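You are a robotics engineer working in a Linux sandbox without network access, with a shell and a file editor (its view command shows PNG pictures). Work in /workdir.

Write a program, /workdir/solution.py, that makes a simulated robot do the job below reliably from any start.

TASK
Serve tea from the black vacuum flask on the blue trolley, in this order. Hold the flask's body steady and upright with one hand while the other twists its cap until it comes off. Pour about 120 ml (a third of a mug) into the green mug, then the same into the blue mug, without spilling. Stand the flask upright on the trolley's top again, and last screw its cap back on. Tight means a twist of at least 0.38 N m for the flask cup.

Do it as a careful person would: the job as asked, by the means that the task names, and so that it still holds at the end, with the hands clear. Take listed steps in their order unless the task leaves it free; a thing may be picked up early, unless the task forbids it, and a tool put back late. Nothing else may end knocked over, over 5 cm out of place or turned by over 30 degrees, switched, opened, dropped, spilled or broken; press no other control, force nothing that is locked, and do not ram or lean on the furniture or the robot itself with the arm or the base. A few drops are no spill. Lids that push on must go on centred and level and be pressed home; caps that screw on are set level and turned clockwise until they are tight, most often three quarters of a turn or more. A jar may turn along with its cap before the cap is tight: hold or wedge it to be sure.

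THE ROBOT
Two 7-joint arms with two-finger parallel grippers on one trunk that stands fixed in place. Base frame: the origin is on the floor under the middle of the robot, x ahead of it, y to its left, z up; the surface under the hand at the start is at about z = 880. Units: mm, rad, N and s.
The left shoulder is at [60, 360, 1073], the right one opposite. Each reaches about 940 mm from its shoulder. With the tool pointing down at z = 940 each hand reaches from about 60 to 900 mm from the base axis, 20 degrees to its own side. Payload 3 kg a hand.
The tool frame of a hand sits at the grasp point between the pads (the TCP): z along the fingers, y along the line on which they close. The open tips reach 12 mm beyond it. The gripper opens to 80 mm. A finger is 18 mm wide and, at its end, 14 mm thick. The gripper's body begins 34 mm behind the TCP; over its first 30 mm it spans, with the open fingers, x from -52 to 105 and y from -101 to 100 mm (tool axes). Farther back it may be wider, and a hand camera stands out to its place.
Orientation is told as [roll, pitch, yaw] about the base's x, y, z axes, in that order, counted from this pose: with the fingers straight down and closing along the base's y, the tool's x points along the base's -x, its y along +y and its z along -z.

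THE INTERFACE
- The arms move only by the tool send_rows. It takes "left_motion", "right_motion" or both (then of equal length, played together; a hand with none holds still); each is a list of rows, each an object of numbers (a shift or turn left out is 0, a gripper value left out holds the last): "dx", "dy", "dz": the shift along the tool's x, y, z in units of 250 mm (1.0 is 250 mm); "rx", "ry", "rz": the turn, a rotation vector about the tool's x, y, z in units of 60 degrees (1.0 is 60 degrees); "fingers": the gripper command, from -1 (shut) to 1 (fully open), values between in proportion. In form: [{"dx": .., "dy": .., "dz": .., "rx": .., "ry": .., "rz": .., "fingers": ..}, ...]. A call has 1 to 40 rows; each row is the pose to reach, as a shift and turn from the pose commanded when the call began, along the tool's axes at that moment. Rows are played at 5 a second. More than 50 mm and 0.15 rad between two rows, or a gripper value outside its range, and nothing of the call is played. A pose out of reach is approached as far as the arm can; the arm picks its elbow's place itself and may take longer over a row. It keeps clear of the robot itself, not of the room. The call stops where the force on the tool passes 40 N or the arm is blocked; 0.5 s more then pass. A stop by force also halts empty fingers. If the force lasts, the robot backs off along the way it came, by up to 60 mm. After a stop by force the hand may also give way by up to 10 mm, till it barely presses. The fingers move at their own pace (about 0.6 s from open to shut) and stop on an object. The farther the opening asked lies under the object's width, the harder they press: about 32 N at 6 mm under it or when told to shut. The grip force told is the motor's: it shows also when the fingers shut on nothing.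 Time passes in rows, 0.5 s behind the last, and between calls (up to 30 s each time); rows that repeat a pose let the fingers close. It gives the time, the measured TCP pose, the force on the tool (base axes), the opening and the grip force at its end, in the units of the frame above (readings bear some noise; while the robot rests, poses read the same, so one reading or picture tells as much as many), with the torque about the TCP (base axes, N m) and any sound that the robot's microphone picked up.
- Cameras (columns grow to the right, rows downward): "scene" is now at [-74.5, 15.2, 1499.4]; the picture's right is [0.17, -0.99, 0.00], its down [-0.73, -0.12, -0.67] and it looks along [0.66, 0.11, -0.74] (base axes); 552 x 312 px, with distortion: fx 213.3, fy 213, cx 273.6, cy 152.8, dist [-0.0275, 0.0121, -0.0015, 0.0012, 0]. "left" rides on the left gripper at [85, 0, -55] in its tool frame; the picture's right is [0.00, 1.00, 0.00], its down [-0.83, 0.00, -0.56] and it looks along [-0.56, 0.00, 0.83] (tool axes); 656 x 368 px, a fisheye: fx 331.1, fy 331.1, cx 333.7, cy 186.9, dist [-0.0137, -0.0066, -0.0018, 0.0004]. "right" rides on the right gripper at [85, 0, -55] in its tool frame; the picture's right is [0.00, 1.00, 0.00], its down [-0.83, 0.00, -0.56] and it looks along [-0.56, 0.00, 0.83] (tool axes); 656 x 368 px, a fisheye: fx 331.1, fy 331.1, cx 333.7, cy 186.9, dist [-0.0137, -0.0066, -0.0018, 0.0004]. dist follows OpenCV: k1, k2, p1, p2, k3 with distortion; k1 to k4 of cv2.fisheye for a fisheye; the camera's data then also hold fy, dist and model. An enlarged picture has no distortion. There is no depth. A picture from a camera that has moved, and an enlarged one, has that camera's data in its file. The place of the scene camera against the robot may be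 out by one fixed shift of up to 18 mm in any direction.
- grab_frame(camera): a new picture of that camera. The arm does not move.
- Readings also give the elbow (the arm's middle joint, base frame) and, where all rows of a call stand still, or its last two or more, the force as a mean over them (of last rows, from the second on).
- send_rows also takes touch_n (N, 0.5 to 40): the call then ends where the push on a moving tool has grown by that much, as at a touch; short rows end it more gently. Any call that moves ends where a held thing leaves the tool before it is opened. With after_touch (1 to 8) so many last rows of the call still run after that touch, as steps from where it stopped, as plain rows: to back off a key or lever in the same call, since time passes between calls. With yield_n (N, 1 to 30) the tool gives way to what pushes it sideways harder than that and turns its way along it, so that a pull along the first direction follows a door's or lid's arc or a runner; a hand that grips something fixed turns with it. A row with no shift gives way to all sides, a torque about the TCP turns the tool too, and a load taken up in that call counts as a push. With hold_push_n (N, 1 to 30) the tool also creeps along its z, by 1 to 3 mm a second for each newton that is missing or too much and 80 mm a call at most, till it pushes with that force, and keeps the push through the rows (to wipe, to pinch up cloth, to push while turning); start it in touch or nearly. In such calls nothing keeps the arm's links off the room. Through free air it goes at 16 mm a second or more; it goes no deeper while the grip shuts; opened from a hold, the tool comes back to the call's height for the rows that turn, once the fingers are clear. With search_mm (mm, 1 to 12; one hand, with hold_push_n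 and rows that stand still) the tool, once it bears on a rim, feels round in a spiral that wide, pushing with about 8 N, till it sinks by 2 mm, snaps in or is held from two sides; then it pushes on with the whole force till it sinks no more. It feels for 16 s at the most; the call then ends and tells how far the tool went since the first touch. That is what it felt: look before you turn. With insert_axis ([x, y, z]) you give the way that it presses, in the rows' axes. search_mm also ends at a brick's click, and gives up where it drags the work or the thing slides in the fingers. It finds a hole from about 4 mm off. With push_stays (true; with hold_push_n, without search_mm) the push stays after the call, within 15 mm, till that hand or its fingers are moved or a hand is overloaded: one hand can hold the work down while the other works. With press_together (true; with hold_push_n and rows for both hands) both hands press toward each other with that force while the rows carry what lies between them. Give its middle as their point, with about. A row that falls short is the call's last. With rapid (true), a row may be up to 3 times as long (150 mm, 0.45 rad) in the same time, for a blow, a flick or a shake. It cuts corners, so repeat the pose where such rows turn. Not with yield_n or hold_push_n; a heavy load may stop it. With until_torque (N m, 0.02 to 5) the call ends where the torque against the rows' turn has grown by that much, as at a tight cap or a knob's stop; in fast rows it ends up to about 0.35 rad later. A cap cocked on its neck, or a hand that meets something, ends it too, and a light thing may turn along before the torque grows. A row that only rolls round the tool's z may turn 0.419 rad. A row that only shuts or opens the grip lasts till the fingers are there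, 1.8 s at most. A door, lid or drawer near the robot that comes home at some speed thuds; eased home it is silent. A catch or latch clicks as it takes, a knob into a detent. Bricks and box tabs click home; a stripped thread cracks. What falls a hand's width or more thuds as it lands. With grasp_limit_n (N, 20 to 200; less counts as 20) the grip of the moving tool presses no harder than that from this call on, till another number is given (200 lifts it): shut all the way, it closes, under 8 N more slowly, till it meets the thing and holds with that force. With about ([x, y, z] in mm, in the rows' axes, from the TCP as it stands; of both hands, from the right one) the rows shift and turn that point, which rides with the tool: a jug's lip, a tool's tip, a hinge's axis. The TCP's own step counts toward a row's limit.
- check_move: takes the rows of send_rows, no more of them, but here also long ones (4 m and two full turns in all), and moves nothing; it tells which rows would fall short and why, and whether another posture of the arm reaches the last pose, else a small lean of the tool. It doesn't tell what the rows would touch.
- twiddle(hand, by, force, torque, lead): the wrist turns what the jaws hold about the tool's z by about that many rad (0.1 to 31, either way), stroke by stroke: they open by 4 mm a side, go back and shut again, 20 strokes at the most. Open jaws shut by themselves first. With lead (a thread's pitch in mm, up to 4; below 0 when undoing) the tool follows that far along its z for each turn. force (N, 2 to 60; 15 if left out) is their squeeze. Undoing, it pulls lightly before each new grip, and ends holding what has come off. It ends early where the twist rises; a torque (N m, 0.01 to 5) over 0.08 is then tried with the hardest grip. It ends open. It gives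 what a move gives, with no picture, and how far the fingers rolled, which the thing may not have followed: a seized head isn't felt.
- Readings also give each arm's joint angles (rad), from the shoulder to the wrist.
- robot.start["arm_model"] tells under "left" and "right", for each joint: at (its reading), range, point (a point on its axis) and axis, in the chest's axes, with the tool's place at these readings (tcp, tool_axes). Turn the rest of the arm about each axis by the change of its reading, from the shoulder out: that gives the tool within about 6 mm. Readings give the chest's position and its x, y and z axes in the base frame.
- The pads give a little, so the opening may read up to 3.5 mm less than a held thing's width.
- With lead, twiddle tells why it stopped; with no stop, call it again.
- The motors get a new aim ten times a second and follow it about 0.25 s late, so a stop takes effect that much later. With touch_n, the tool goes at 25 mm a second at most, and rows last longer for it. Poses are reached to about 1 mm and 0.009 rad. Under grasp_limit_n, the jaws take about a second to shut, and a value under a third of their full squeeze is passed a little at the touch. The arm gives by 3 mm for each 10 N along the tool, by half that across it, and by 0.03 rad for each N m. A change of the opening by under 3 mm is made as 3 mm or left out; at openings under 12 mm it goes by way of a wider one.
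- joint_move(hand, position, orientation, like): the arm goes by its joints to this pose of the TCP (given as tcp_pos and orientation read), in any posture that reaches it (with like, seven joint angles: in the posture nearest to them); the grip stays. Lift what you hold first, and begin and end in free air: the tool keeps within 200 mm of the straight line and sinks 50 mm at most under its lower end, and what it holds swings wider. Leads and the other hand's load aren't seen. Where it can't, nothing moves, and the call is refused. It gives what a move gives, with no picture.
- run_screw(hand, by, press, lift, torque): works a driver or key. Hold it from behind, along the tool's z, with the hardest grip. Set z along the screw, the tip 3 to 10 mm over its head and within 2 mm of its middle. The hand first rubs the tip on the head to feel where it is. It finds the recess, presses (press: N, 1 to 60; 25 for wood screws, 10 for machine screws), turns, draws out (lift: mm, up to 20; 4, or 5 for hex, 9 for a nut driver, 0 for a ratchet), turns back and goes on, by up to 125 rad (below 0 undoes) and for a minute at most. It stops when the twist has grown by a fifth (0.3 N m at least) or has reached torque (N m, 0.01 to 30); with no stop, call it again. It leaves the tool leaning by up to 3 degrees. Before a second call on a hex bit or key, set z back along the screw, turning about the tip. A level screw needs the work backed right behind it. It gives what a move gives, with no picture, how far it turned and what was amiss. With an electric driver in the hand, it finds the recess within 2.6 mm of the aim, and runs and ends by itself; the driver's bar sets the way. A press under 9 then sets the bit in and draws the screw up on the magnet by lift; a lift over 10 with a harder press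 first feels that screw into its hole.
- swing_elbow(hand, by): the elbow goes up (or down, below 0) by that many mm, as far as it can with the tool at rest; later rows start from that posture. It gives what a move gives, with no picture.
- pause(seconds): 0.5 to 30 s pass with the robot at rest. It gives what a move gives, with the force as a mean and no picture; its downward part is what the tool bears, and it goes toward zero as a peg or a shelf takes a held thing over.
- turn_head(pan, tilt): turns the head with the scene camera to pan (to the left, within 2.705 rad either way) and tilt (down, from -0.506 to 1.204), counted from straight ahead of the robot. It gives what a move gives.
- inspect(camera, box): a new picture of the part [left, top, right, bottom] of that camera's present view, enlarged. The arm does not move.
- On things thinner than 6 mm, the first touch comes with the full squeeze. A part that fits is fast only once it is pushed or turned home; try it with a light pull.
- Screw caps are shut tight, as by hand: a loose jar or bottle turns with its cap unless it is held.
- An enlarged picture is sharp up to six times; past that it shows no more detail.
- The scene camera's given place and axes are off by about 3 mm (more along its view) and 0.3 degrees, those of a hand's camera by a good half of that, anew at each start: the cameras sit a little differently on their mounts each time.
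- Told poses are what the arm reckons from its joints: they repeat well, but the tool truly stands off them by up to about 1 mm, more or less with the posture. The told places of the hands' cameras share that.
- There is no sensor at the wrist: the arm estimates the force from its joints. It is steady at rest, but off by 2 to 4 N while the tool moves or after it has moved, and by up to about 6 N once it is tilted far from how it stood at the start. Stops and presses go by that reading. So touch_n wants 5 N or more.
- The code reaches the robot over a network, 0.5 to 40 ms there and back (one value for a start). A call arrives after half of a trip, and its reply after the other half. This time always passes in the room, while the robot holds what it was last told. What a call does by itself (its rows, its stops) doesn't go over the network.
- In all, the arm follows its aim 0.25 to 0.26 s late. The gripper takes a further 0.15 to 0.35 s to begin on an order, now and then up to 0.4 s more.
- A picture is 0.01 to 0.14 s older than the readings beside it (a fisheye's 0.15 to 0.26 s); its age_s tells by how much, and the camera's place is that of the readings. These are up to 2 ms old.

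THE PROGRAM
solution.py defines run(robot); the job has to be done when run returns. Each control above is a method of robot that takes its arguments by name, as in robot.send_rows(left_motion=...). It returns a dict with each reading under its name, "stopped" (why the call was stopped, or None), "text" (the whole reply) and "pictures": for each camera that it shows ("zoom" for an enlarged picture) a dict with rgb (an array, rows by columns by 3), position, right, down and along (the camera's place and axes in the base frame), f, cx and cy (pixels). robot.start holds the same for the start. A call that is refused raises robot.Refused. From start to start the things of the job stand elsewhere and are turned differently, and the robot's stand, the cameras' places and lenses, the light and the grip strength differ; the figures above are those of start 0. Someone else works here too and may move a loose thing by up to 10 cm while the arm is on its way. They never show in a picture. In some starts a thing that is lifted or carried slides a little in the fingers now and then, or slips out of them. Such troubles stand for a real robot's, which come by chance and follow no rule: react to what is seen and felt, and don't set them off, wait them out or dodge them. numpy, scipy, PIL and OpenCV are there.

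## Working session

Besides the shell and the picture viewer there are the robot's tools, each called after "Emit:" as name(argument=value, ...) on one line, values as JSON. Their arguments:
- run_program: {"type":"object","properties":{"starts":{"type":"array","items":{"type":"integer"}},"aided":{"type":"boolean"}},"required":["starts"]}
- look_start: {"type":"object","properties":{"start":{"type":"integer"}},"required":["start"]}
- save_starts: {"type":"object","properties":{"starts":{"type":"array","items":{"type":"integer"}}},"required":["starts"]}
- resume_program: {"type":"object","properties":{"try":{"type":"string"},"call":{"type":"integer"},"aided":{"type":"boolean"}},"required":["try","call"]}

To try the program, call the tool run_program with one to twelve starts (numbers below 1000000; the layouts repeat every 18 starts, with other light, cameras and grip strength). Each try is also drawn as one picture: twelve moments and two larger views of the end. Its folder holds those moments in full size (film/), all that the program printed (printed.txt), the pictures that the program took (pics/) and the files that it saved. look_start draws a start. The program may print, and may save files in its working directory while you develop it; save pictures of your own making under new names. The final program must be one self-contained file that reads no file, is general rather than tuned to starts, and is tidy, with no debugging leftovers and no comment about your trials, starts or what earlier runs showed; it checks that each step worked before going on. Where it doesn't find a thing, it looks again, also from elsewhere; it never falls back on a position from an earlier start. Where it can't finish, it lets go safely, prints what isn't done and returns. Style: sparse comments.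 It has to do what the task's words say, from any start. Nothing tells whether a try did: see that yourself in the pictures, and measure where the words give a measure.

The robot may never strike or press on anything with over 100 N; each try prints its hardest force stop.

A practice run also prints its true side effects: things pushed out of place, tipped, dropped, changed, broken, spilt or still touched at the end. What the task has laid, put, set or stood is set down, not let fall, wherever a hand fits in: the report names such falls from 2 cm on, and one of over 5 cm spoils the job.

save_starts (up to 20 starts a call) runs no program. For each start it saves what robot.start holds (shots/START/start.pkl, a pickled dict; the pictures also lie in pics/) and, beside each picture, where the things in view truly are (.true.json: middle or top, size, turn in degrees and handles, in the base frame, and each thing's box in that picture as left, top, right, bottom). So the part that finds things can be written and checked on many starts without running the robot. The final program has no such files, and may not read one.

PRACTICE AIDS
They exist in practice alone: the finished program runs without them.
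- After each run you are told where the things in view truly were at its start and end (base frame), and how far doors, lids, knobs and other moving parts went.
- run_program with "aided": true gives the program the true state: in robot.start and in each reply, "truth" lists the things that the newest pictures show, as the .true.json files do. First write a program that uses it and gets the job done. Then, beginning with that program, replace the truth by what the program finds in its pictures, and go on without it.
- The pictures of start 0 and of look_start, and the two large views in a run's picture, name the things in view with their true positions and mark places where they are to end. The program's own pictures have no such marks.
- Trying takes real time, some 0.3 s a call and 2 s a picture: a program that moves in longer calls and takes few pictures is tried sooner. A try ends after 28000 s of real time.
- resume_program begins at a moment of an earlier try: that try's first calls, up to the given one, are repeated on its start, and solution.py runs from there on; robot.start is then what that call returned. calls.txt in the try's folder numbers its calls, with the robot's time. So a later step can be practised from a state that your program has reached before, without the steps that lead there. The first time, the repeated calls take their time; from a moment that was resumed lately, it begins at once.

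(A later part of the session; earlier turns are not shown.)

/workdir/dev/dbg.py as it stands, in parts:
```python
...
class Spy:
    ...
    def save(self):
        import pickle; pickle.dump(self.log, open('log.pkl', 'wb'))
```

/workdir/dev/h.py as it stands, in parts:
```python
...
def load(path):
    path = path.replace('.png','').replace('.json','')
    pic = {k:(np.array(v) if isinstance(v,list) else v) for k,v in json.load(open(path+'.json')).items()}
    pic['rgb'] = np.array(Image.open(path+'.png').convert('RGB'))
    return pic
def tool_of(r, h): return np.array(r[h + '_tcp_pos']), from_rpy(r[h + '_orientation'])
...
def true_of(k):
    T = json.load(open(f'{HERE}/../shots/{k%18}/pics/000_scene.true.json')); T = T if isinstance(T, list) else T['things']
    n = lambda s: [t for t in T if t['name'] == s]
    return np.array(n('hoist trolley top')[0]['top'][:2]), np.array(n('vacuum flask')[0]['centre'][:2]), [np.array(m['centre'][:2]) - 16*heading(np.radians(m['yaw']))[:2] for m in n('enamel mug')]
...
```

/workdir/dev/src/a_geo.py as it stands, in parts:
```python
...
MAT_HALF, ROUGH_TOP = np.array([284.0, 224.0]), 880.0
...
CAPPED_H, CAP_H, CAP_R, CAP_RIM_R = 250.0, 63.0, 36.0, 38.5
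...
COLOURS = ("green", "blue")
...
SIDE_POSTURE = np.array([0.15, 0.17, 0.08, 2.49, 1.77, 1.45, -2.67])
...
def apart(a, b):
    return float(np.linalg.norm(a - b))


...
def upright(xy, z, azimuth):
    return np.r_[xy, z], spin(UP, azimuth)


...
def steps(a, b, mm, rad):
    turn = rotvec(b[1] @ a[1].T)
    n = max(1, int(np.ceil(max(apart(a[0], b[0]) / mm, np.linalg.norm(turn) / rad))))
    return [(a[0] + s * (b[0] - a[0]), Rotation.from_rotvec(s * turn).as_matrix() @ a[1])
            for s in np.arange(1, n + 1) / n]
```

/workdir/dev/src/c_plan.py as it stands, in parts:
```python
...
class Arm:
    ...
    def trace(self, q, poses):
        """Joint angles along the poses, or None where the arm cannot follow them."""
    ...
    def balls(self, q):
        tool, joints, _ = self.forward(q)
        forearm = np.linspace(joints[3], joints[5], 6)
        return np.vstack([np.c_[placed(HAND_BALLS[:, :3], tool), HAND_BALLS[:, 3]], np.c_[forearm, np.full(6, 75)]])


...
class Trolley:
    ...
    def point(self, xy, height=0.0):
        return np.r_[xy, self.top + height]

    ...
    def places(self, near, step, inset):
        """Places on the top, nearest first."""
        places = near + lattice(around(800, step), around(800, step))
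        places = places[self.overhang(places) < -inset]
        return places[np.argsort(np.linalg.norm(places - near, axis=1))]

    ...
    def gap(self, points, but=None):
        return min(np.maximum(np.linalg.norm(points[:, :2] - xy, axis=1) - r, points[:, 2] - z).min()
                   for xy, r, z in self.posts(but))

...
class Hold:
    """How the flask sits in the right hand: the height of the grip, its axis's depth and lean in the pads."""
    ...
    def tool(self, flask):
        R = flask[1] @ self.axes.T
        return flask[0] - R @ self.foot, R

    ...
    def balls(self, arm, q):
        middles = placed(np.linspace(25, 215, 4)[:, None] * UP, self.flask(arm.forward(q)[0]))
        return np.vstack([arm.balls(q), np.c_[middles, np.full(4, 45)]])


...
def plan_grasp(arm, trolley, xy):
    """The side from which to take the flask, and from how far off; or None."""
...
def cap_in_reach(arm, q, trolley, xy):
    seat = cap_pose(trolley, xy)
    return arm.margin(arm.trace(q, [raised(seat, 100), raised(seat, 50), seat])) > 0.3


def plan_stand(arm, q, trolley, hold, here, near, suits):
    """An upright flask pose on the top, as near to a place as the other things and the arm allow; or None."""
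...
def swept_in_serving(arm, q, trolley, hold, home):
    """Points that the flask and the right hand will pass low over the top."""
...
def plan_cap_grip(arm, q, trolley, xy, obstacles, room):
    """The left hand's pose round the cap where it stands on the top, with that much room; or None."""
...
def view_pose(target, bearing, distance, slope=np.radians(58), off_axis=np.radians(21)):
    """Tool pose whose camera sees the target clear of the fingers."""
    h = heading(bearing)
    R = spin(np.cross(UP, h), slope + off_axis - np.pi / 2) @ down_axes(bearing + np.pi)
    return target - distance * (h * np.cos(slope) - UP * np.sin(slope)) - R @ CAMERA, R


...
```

```bash
cd /workdir; sed -n 330,660p dev/src/d_job.py
```

```text
                self.note_things()
                if not self.moved_since(things):
                    return self.put_down(spot)
        raise Unfinished("the flask could not be carried to a free place")

    # The cap

    def over_cap(self, seat, height):
        """The left hand's pose at a height over the cap's seat, turned as it is now."""
        return seat[0] + height * UP, down_axes(bearing_of(self.pose("left")[1][:, 0]))

    def grip_on_neck(self, seat, height):
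        """Opens the fingers, brings them round the cap on the neck and shuts them; True where the cap is there."""
        if self.read("left", "opening") < 78:
            self.grip("left", False)
        if self.feel("left", self.over_cap(seat, height), 10):
            self.send("left", [{"dz": -6 / 250}])
        self.grip("left", True)
        return self.holds("left")

    def carry_cap(self, poses):
        """Moves the cap through the poses; False where it has slipped out."""
        for pose in poses:
            self.play("left", steps(self.pose("left"), pose, 25, 0.12))
            if not self.holds("left"):
                return False
            self.go("left", pose, within=8)
        return True

    def lift_cap(self, rest, height):
        """Lifts the gripped cap off its rest. Where it slides in the fingers it is put back and False is returned."""
        self.play("left", steps(self.pose("left"), self.over_cap(rest, height), 8, 0.05))
        low = cap_hangs_low(self.look("left"), self.pose("left"))
        if low and self.holds("left"):
            self.feel("left", self.over_cap(rest, 0), 6)
        return self.holds("left") and not low

    def open_flask(self):
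        self.find_trolley()
        self.find_things()
        self.take_flask()
        if not self.suits_flask(self.home):
            self.stand_flask()
        place = self.place_for_cap()
        seat = cap_pose(self.trolley, self.flask()[0][:2])
        self.go("left", raised(seat, 80))
        self.go("left", raised(seat, 48), within=1.5)
        if self.feel("left", seat, 10):
            raise Unfinished("the fingers do not pass the cap")
        self.twist_off(seat)
        self.set_cap_down(place)
        self.park_left()

    def twist_off(self, seat):
        """Unscrews the cap, with open fingers round it to begin with, and lifts it clear of the neck."""
        for stroke in range(8):
            self.roll(WRIST_CLOCKWISE)
            if not self.grip_on_neck(seat, 3 if stroke else 0):
                raise Unfinished("the cap is not between the fingers")
            self.roll(WRIST_CLOCKWISE + 0.3, step=0.05)
            self.roll(WRIST_ANTICLOCKWISE, step=0.3, rise=2.4, until_torque=0.5)
            if not self.holds("right"):
                raise Unfinished("the flask has left the hand")
            before = self.pose("left")[0][2]
            self.send("left", [{"dz": -2.5 / 250}, {"dz": -5 / 250}])
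            if self.pose("left")[0][2] - before > 3:
                return self.lift_off_neck(seat)
            self.send("left", [{"dz": 5 / 250}])
            self.grip("left", False)
        raise Unfinished("the cap does not come off")

    def lift_off_neck(self, seat):
        """Lifts the loose cap; where it slips it is taken again, unless it has fallen off the flask."""
        self.cap_loose = True
        for _ in range(4):
            if self.lift_cap(seat, 80):
                break
            if not self.grip_on_neck(seat, 4):
                self.grip("left", False)
                self.go("left", self.over_cap(seat, 80), mm=15)
                break
        else:
            self.cap_loose = False
            raise Unfinished("the cap keeps slipping")
        self.roll(WRIST_MIDDLE)

    def place_for_cap(self):
        trolley, flask = self.trolley, self.flask()
        swept = swept_in_serving(self.arms["right"], self.joints("right"), trolley, self.hold, flask)
        place = plan_cap_place(self.arms["left"], self.joints("left"), trolley, flask[0][:2], swept, self.right_side())
        if place is None:
            raise Unfinished("there is no free place for the cap")
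        return place

    def set_cap_down(self, place):
        over = raised(place, CAPPED_H - CAP_H + 80)
        if self.holds("left") and self.carry_cap([over, raised(place, 35)]):
            self.feel("left", raised(place, -6), 6)
        self.trolley.things["cap"] = place[0][:2]
        self.grip("left", False)
        self.go("left", self.over_cap(self.pose("left"), 40), mm=10, within=15)
        self.leave_top()

    def leave_top(self):
        p, R = self.pose("left")
        self.go("left", (np.r_[p[:2], max(p[2], ROUGH_TOP + 315)], R), mm=25, within=30)

    def take_cap(self):
        """Picks the cap up from the top and lifts it over the flask's height."""
        trolley, tried = self.trolley, []
        for attempt in range(6):
            if attempt:
                self.note_cap(self.look_round(trolley.things["cap"] if attempt % 2 else trolley.centre, tried))
                self.park_left()
            grip = plan_cap_grip(self.arms["left"], self.joints("left"), trolley, trolley.things["cap"],
                                 self.right_side(), 3)
            if grip is None:
                continue
            self.go("left", raised(grip, 280))
            self.go("left", raised(grip, 115), mm=30)
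            seen = "cap" in self.note_things()
            if (seen or attempt > 1) and apart(trolley.things["cap"], grip[0][:2]) < 10:
                grip = np.r_[trolley.things["cap"], grip[0][2]], grip[1]
                self.go("left", raised(grip, 48), mm=20, within=1.5)
                if not self.feel("left", grip, 10):
                    self.grip("left", True)
                    if self.holds("left") and self.lift_cap(grip, 60) and self.carry_cap([raised(grip, 277)]):
                        return
                self.grip("left", False)
            self.leave_top()
        raise Unfinished("the cap was not found or could not be gripped")

    def seat_cap(self, seat):
        """Lowers the held cap over the neck, feeling round where it bears on the lip; True where it sits level."""
        def high():
            return self.pose("left")[0][2] > seat[0][2] + 16
        if not self.carry_cap([raised(seat, 90)]):
            return False
        self.roll(WRIST_ANTICLOCKWISE)
        self.play("left", [self.over_cap(seat, 78)])
        self.feel("left", self.over_cap(seat, -8), 12)
        if high() and self.holds("left"):
            self.send("left", [{}] * 5, hold_push_n=8, search_mm=7)
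        if self.grip_on_neck(seat, 4) and not high():
            return True
        self.lift_off_neck(seat)
        return False

    def twist(self):
        return (self.read("left", "wrist_torque")[2] - self.read("right", "wrist_torque")[2]) / 2

    def twist_on(self, seat):
        """Turns the seated cap clockwise until it is tight; False where it binds too early to be on its thread."""
        turned, slack = 0.0, self.twist()
        for _ in range(5):
            before = self.joints("left")[6]
            bound = self.roll(WRIST_CLOCKWISE, step=0.105, hold_push_n=5, until_torque=0.3)
            turned += before - self.joints("left")[6]
            if bound and turned < np.pi:
                return False
            if bound:
                hardest = 0.0
                for _ in range(12):
                    self.send("left", [{"rz": 0.06}] * 2)
                    hardest = max(hardest, self.twist() - slack)
                    if hardest > 0.58:
                        break
                if hardest > 0.46:
                    print(f"Cap: turned {np.degrees(turned):.0f} degrees, tightened with {hardest:.2f} N m")
                    return True
            self.grip("left", False)
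            self.roll(WRIST_ANTICLOCKWISE)
            slack = self.twist()
            if not self.grip_on_neck(seat, 1):
                break
        raise Unfinished("the cap does not get tight")

    def close_flask(self):
        for _ in range(5):
            if not self.holds("left"):
                self.grip("left", False)
                self.take_cap()
            seat = cap_pose(self.trolley, self.flask()[0][:2])
            if self.seat_cap(seat):
                self.cap_loose = False
                if self.twist_on(seat):
                    return
                self.grip("left", False)
                self.twist_off(seat)
        raise Unfinished("the cap does not go on level")

    # Pouring

    def fill(self, colour):
        arm, tried = self.arms["right"], []
        for _ in range(8):
            if colour not in self.find_things():
                raise Unfinished("the mug is not in sight")
            self.check_hold()
            things = dict(self.trolley.things)
            plan = plan_pour(arm, self.joints("right"), self.trolley, self.hold, self.flask(), things[colour])
            if plan is None:
                raise Unfinished("the mug is out of reach")
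            pour, path = plan
            if not self.carry(carry_path(self.trolley, self.hold, self.flask(), pour.at(0))[0]):
                continue
            self.note_things()
            if self.moved_since(things) or not self.carry(pour.between(0, FIRST_TILT, 3.6)):
                continue

            def off_side(bearing, _):
                aside = abs(wrapped(bearing - pour.bearing - np.pi))
                return 0.6 * abs(aside - 0.7) + 2 * (aside > 1.8)
            obstacles, amount = np.vstack([self.hold.balls(arm, q) for q in path[6:]]), None
            if self.aim_left(self.trolley.point(things[colour], 60), [360, 420, 480], obstacles, off_side, tried):
                pic = self.look("left")
                if colour in self.note_mugs(pic) and not self.moved_since(things):
                    amount = self.pour_portion(pour, pic, self.trolley.things[colour])
            self.park_left()
            self.move_flask(pour.between(FIRST_TILT, 0, 3.2))
            if amount is not None:
                print(f"The {colour} mug: {amount:.0f} ml")
                if abs(amount - PORTION) > 25:
                    raise Unfinished("the amount is not right")
                return
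        raise Unfinished("the flask could not be brought over the mug")

    def aim_lip(self, pour, rim, pic):
        """The pour set right for how the flask now sits in the hand and where its mouth is seen."""
        self.check_hold()
        shift = mouth_shift(pic, self.flask(), lattice(around(3, 1), around(3, 1), around(30, 0.5)))
        if shift is not None and abs(shift[2]) > 5:
            self.hold = self.hold.slid(-shift[2])
        return Pour(self.trolley, self.hold, rim[:2], pour.bearing, pour.hand_side)

    def pour_portion(self, pour, pic, mug):
        """Pours from the first tilt and back to it; returns what is in the mug, or None where it was lost from view."""
        box = box_round(pic, self.trolley.point(mug, 75), 85)
        pic = self.zoom("left", box)
        rim, share = fit_rim(pic, self.trolley.point(mug, RIM_H))
        amount, tilt = tea_in(pic, rim) if share > 0.6 else None, FIRST_TILT
        for _ in range(3):
            if amount is None or amount > PORTION - 14 or self.last_tilt == LAST_TILT:
                break
            pour, self.last_tilt = self.let_run(pour, rim, box, tilt, amount)
            tilt = max(FIRST_TILT, self.last_tilt - 12)
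            self.move_flask(pour.between(self.last_tilt, tilt, 4))
            self.call("pause", seconds=1)
            amount = tea_if_in_place(self.zoom("left", box), rim)
        self.move_flask(pour.between(tilt, FIRST_TILT, 3))
        return amount

    def let_run(self, pour, rim, box, tilt, amount):
        """Tilts on until the mug has nearly its portion; returns the pour as last aimed and the tilt reached."""
        slow_from = 74 if self.last_tilt is None else self.last_tilt - 4
        then, step, dry, running = self.now["t"] - 1, 0.0, 0, False
        while tilt < LAST_TILT:
            pic = self.zoom("left", box)
            seen = tea_if_in_place(pic, rim)
            if seen is None:
                break
            rate = max(0.0, seen - amount) / max(0.3, self.now["t"] - then)
            amount, then, running = max(amount, seen), self.now["t"], running or rate > 0
            if amount + 0.35 * rate > PORTION - 12:
                break
            if rate < 3 and dry % 4 == 0:
                pour = self.aim_lip(pour, rim, pic)
            dry = dry + 1 if rate < 3 else 1
            step = stream_step(amount, rate, step) if running else float(np.clip((slow_from - tilt) / 2, 1, 4))
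            tilt = min(LAST_TILT, tilt + step)
            if self.move_flask([pour.at(tilt)]):
                break
        return pour, tilt

    # The end

    def clear_left(self):
        if self.cap_loose and self.holds("left"):
            self.leave_top()
            self.set_cap_down(self.place_for_cap())
        self.grip("left", False)
        self.go("left", self.over_cap(self.pose("left"), 40), mm=10, within=30)
        self.leave_top()

    def clear_right(self):
        if self.flask_lifted and self.holds("right"):
            self.stand_nearby()
        if self.holds("right"):
            foot = self.flask()[0]
            self.grip("right", False)
            self.go("right", backed(self.pose("right"), 85), mm=8)
            pic = self.look("right")
            self.go("right", raised(self.pose("right"), 150), mm=25, within=30)
            if not self.cap_loose and flask_ahead(pic, foot, 40) is None:
                raise Unfinished("the flask is not seen standing with its cap on")


def stream_step(amount, rate, last_step):
    """Degrees to tilt further to keep up a thin stream; near the end each step is given time to show."""
    if amount > PORTION - 35 and last_step > 0.25:
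        return 0.0
    wanted = np.clip((PORTION - amount) / 4, 6, 14)
    return float(np.clip((wanted - rate) / 16 + wanted / 30, 0, 1))


def run(robot):
    job = TeaService(robot)
    left_undone = ["take the cap off", *(f"pour into the {colour} mug" for colour in COLOURS), "stand the flask",
                   "screw the cap on", "take the right hand away", "take the left hand away"]

    def done(step, action, *args):
        try:
            action(*args)
        except (Unfinished, robot.Refused) as why:
            print(f"Could not {step}: {why}")
            return False
        left_undone.remove(step)
        return True

    if done("take the cap off", job.open_flask):
        all(done(f"pour into the {colour} mug", job.fill, colour) for colour in COLOURS)
        if done("stand the flask", job.stand_flask):
            done("screw the cap on", job.close_flask)
    done("take the left hand away", job.clear_left)
    done("take the right hand away", job.clear_right)
    print("Not done: " + "; ".join(left_undone) if left_undone else "Tea is served.")
```

```bash
cd /workdir; cat dev/src/z_spy.py; cat dev/t20.py; cat dev/h.py; cat dev/build.sh; cat dev/t23.py
```

```text
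# ---- development wrapper
import pickle as _pickle, traceback as _tb
np.set_printoptions(precision=2, suppress=True, linewidth=200)
_out = open('dev.txt', 'w')
def _say(*a): print(*a, file=_out); _out.flush()
class Spy:
    def __init__(self, robot):
        self.r = robot; self.start = robot.start; self.Refused = robot.Refused
        self.n = 0; self.last = {}; self.rel = {}; self.log = []; self.t = 0
        self.note('start', robot.start, {})
    def __getattr__(self, name):
        def f(**a):
            r = getattr(self.r, name)(**a); self.n += 1
            self.note(name, r, a)
            return r
        return f
    def note(self, name, r, a):
        if r.get('stopped'): _say(f'      #{self.n} {name} t={r.get("t")} STOP', r['stopped'][:120])
        for l in r['text'].split('\n'):
            if not l.startswith(('left','right','chest','head','t:','stopped','truth')) and l.strip() and name not in ('grab_frame', 'inspect', 'start'): _say(f'      #{self.n} TEXT', l[:200])
        if 'left_tcp_pos' not in r: return
        self.t = r['t']
        self.log.append({k: v for k, v in r.items() if k not in ('pictures', 'text', 'arm_model')} | {'n': self.n, 'call': name, 'args': a})
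        T = r.get('truth') or []
        ms = [t for t in T if t['name'] == 'enamel mug']
        for t in T:
            if 'centre' not in t: continue
            key = t['name']
            if key == 'enamel mug':
                if len(ms) != 2: continue
                key += str(ms.index(t))
            c = np.array(t['centre'])
            hand = {'vacuum flask': 'right', 'flask cup': 'left'}.get(key)
            if hand and r[hand + '_gripper_force'] > 5 and 55 < r[hand + '_opening'] < 76:
                R = Rotation.from_euler('xyz', r[hand + '_orientation']).as_matrix() @ HOME_AXES; rel = R.T @ (c - r[hand + '_tcp_pos'])
                if key not in self.rel or np.linalg.norm(rel - self.rel[key]) > 2.5:
                    _say(f'      #{self.n} t={r["t"]} HELD {key} {rel} tilt {t.get("tilt")} at {c} open {r[hand + "_opening"]} force {r[hand + "_gripper_force"]}'); self.rel[key] = rel
                self.last[key] = c
            else:
                self.rel.pop(key, None)
                if key not in self.last or np.linalg.norm(c - self.last[key]) > 4:
                    _say(f'      #{self.n} t={r["t"]} {"MOVED" if key in self.last else "AT"} {key} {self.last.get(key)} -> {c} yaw {t.get("yaw")} tilt {t.get("tilt")}; L {r["left_tcp_pos"]} R {r["right_tcp_pos"]}'); self.last[key] = c
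_spy = [None]
def _fmt(v):
    if isinstance(v, (float, np.floating)): return f'{v:.2f}'
    if isinstance(v, (tuple, list)): return '(' + ', '.join(map(_fmt, v[:4])) + ')'
    if isinstance(v, dict): return '{' + ', '.join(f'{k}: {_fmt(x)}' for k, x in v.items()) + '}'
    if isinstance(v, Pour): return f'Pour{np.degrees([v.bearing, v.hand_side])}'
    if isinstance(v, np.ndarray) and v.ndim > 1: return '..'
    return str(v)
def _wrap(f, name, enter=False):
    def g(*a, **k):
        if enter: _say(f'#{_spy[0].n} t={_spy[0].t} > {name}')
        try: r = f(*a, **k)
        except Exception as e:
            if enter: _say(f'#{_spy[0].n} ! {name} {e!r}')
            raise
        if not enter or r is not None: _say(f'   #{_spy[0].n} t={_spy[0].t} {name} = {_fmt(r)}')
        return r
    return g
for _n in ('mount_shift', 'trolley_in', 'mugs_in', 'flask_from_above', 'flask_ahead', 'flask_in_hand', 'mouth_shift', 'cap_hangs_low', 'plan_grasp', 'plan_stand', 'plan_pour', 'plan_view', 'cap_in', 'plan_cap_place'):
    globals()[_n] = _wrap(globals()[_n], _n)
_ts = stream_step
def stream_step(amount, rate, last):
    s = _ts(amount, rate, last); R = Rotation.from_euler('xyz', _spy[0].log[-1]['right_orientation']).as_matrix() @ HOME_AXES
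    _say(f'   #{_spy[0].n} t={_spy[0].t} tilt {np.degrees(np.arccos(-R[2, 0])):.1f} ml {amount:.0f} rate {rate:.0f} step {s:.2f}'); return s
for _n in ('find_trolley', 'take_flask', 'reach_for_flask', 'close_on_flask', 'carry', 'put_down', 'stand_nearby', 'stand_flask', 'twist_off', 'seat_cap', 'twist_on', 'fill', 'pour_portion', 'let_run', 'clear_left', 'clear_right', 'set_cap_down', 'take_cap', 'lift_off_neck', 'lift_cap', 'grip_on_neck'):
    setattr(TeaService, _n, _wrap(getattr(TeaService, _n), _n, True))
_fm = TeaService.take_flask
def _take(self):
    _say('top', self.trolley.top); return _fm(self)
TeaService.take_flask = _take
_run = run
def run(robot):
    _spy[0] = spy = Spy(robot)
    try: _run(spy)
    except Exception:
        _say(_tb.format_exc()); raise
    finally: _pickle.dump(spy.log, open('log.pkl', 'wb'))
from h import *
rng = np.random.default_rng(int(sys.argv[1]) if len(sys.argv) > 1 else 0)
def survey(tr): return view_pose(tr.point(tr.centre - [45, 0], 40), -np.pi/2, 540, 1.08, 0.47)
for k in range(18):
    s = pickle.load(open(f'../shots/{k}/start.pkl', 'rb')); c, f, ms = true_of(k)
    Ra, La = Arm(s, 'right'), Arm(s, 'left')
    tr = Trolley(c, 0.); tr.top = 883.
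    things = [f] + ms
    if len(sys.argv) > 1:
        while True:
            i = rng.integers(3); new = things[i] + rng.uniform(50, 100)*heading(rng.uniform(0, 7))[:2]
            if tr.overhang(new) < -45 and all(apart(new, t) > 125 for j, t in enumerate(things) if j != i): things[i] = new; break
    f = things[0]; tr.things = dict(zip(COLOURS, things[1:]))
    t = time.time(); g = plan_grasp(Ra, tr, f); out = f'{k} {f.round()} '
    if g is None: print(out, 'NO GRASP'); continue
    az, so = g; here = upright(f, 883, az); hold = Hold(); tool = hold.tool(here)
    q = Ra.trace(SIDE_POSTURE, [tool])[-1]
    ql = La.trace(np.array(s['left_joint angles']), steps(tool_of(s, 'left'), survey(tr), 70, 0.3))[-1]
    suits = lambda xy: ('cap' not in tr.things or apart(xy, tr.things['cap']) > CAP_TO_FLASK - 15) and cap_in_reach(La, ql, tr, xy)
    out += f'az {np.degrees(az):.0f} '
    if not suits(f):
        here = plan_stand(Ra, q, tr, hold, here, f, suits); out += f'-> {here[0][:2]} '; q = Ra.trace(q, [hold.tool(here)])[-1]
    home = here[0][:2]; t1 = time.time()
    sw = swept_in_serving(Ra, q, tr, hold, here); cp = plan_cap_place(La, ql, tr, home, sw, hold.balls(Ra, q))
    if cp is None: print(out, 'NO CAP PLACE'); continue
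    tr.things['cap'] = cp[0][:2]
    out += f'CAP d {apart(cp[0][:2], home):.0f} sw {KDTree(sw[:, :2]).query(cp[0][:2])[0]:.0f} edge {-tr.overhang(cp[0][:2]):.0f} az {np.degrees(bearing_of(cp[1][:, 0])):.0f} {time.time() - t1:.1f}s '
    for n in COLOURS:
        r = plan_pour(Ra, q, tr, hold, here, tr.things[n])
        if r is None: out += '| NO POUR'; continue
        P, path = r
        obs = np.vstack([hold.balls(Ra, j) for j in path[6:]])
        def dislike(b, eye):
            aside = abs(wrapped(b - P.bearing - np.pi)); return 0.6*abs(aside - 0.7) + 10*(aside > 1.8)
        v = plan_view(La, ql, survey(tr), tr.point(tr.things[n], 60), (360, 420, 480), obs, dislike)
        out += f'| {np.degrees([P.bearing, P.hand_side])} lift {P.lifts[4:8].mean():.0f} up {carry_path(tr, hold, here, P.at(0))[1]:.0f} view {v and round(np.degrees(wrapped(v[0] - P.bearing - np.pi)))} '
        here = P.at(0); q = path[0]
    spot = plan_stand(Ra, q, tr, hold, here, home, suits)
    q = Ra.trace(q, steps(hold.tool(here), hold.tool(spot), 60, 0.25))[-1]; out += f' pick {plan_cap_grip(La, ql, tr, cp[0][:2], hold.balls(Ra, q), 3) is not None}'
    print(out, '| end', spot and ((spot[0][:2] - home).round(), round(np.degrees(bearing_of(spot[1][:, 0])))), f'{time.time() - t:.1f}s')
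import pickle, time, glob, json, os, sys
from PIL import Image, ImageDraw
HERE = os.path.dirname(os.path.abspath(__file__))
for f in sorted(glob.glob(HERE + '/src/[a-c]_*.py')): exec(open(f).read())
np.set_printoptions(precision=2, suppress=True, linewidth=220)
def from_rpy(rpy): return Rotation.from_euler("xyz", rpy).as_matrix() @ np.diag([-1., 1, -1])
def load(path):
    path = path.replace('.png','').replace('.json','')
    pic = {k:(np.array(v) if isinstance(v,list) else v) for k,v in json.load(open(path+'.json')).items()}
    pic['rgb'] = np.array(Image.open(path+'.png').convert('RGB'))
    return pic
def tool_of(r, h): return np.array(r[h + '_tcp_pos']), from_rpy(r[h + '_orientation'])
def log_of(run): return pickle.load(open(run + '/log.pkl', 'rb'))
def true_of(k):
    T = json.load(open(f'{HERE}/../shots/{k%18}/pics/000_scene.true.json')); T = T if isinstance(T, list) else T['things']
    n = lambda s: [t for t in T if t['name'] == s]
    return np.array(n('hoist trolley top')[0]['top'][:2]), np.array(n('vacuum flask')[0]['centre'][:2]), [np.array(m['centre'][:2]) - 16*heading(np.radians(m['yaw']))[:2] for m in n('enamel mug')]
_sh = {}
def shift_of(run, h):
    if (run, h) not in _sh:
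        r = log_of(run)[0]; tool = tool_of(r, h); pic = load(f'{run}/pics/000_{h}'); pic['position'] = placed(CAMERA, tool)
        _sh[run, h] = mount_shift(pic, tool, r[h + '_opening'])
    return _sh[run, h]
def hand_pic(run, f, h, L=None):
    """calibrated picture, with the reply whose pose fits it best"""
    L = L or log_of(run); pic = load(f)
    def e(r):
        t = tool_of(r, h); return np.linalg.norm((pic['position'] - t[0]) @ t[1] - CAMERA) + 100*np.linalg.norm(pic['along'] @ t[1] - [-0.5615, 0, 0.8275]) + 100*np.linalg.norm(pic['right'] @ t[1] - [0, 1, 0])
    r = min(L, key=e); tool = tool_of(r, h); pic['position'] = placed(CAMERA + shift_of(run, h), tool)
    return pic, r, tool
#!/bin/sh
cd /workdir/dev/src
if [ "$1" = dev ]; then cat a_*.py b_*.py c_*.py d_*.py z_*.py > ../../solution.py; else cat a_*.py b_*.py c_*.py d_*.py > ../../solution.py; fi
cd /workdir; python3 -m pyflakes solution.py 2>/dev/null; python3 -c "import ast; ast.parse(open('solution.py').read())"; wc -l solution.py; awk 'length > 120 {print FILENAME": "FNR" "length}' dev/src/[a-d]_*.py
from h import *
def cap_scores(pic, feet, blur, soft):
    field, eye = edge_field(pic, blur), pic["position"]
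    sides = edge_strength(pic, field, flanks(eye, feet, UP, CAP_R - 0.5, np.linspace(4, 54, 10)), soft)
    crown = edge_strength(pic, field, far_arcs(eye, feet + (CAP_H - 5) * UP, CAP_R - 1.5, 1.4), soft)
    base = edge_strength(pic, field, far_arcs(eye, feet, -CAP_R, 1.2), soft)
    return np.c_[sides, crown, base]
tr = Trolley(np.array([650., 30]), 0); tr.top = 883
L0 = log_of('../runs/015_start3')
for n in ('076', '080', '099', '102'):
    pic = load(f'../runs/018_start3/pics/{n}_left')
    places = tr.places(tr.centre, 3, 25); feet = np.c_[places, np.full(len(places), 883)]
    feet = feet[dark_and_grey(pic, feet[:, None] + np.vstack([rings([(28, 58), (30, 5)], 6)])) > 0.9]
    for blur, soft in ((0.9, 0.1), (1.2, 0.05), (1.5, 0.03), (1.5, 0.015)):
        t = time.time(); s = cap_scores(pic, feet, blur, soft); sc = (s[:, :2].mean(1) + 1.5*s[:, 2] + s[:, 3])/3.5; k = sc.argmax()
        far = np.linalg.norm(feet[:, :2] - [561, 60], axis=1) > 25
        j = np.where(far, sc, 0).argmax()
        print(n, blur, soft, feet[k, :2], s[k], round(sc[k], 2), '| other', feet[j, :2], s[j], round(sc[j], 2), round(time.time() - t, 1))
```

```bash
cd /workdir/dev; cat > t27.py <<'EOF'
from h import *
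def survey(tr): return view_pose(tr.point(tr.centre - [45, 0], 40), -np.pi/2, 540, 1.08, 0.47)
tiles = []
for k in range(18):
    s = pickle.load(open(f'../shots/{k}/start.pkl', 'rb')); c, f, ms = true_of(k)
    Ra, La = Arm(s, 'right'), Arm(s, 'left')
    tr = Trolley(c, 0.); tr.top = 883.
    tr.things = dict(zip(COLOURS, ms))
    az, so = plan_grasp(Ra, tr, f); here = upright(f, 883, az); hold = Hold(); tool = hold.tool(here)
    q = Ra.trace(SIDE_POSTURE, [tool])[-1]
    ql = La.trace(np.array(s['left_joint angles']), steps(tool_of(s, 'left'), survey(tr), 70, 0.3))[-1]
    suits = lambda xy: cap_in_reach(La, ql, tr, xy)
    if not suits(f):
        here = plan_stand(Ra, q, tr, hold, here, f, suits); q = Ra.trace(q, [hold.tool(here)])[-1]
    home = here[0][:2]
    sw = swept_in_serving(Ra, q, tr, hold, here); ob = hold.balls(Ra, q)
    im = Image.new('RGB', (400, 400), 'white'); d = ImageDraw.Draw(im)
    P = lambda p: (200 - (p[1] - c[1])*0.5, 200 - (p[0] - c[0])*0.5)
    def circ(p, r, **kw): x, y = P(p); d.ellipse([x - r*.5, y - r*.5, x + r*.5, y + r*.5], **kw)
    d.rectangle([*P(c + MAT_HALF), *P(c - MAT_HALF)], outline='black')
    for p in sw: circ(p, 2, fill='orange')
    for m, col in zip(ms, COLOURS): circ(m, 43, outline=col); circ(m, 75, outline=col)
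    circ(home, 37, fill='black'); circ(f, 37, outline='grey')
    for p in tr.places(home, 40, 50):
        if tr.gap(tr.point(p)[None]) > CAP_RIM_R + 5 and apart(p, home) > 100:
            a = plan_cap_grip(La, ql, tr, p, ob, 5); b = a and plan_cap_grip(La, ql, tr, p, ob, 25)
            e = a or plan_cap_grip(La, ql, tr, p, ob + [0, 0, -2000, 0], 5)
            circ(p, 8, fill='green' if b else 'cyan' if a else 'magenta' if e else 'red')
    d.text((5, 5), f'{k} c={c.round()} az {np.degrees(az):.0f}', fill='black'); tiles.append(im)
W = Image.new('RGB', (400*5, 400*4), 'white')
for i, t in enumerate(tiles): W.paste(t, (400*(i % 5), 400*(i//5)))
W.save('o.png')
EOF
time python3 t27.py
```

```text
real	2m13.347s
user	2m13.432s
sys	0m0.040s
```

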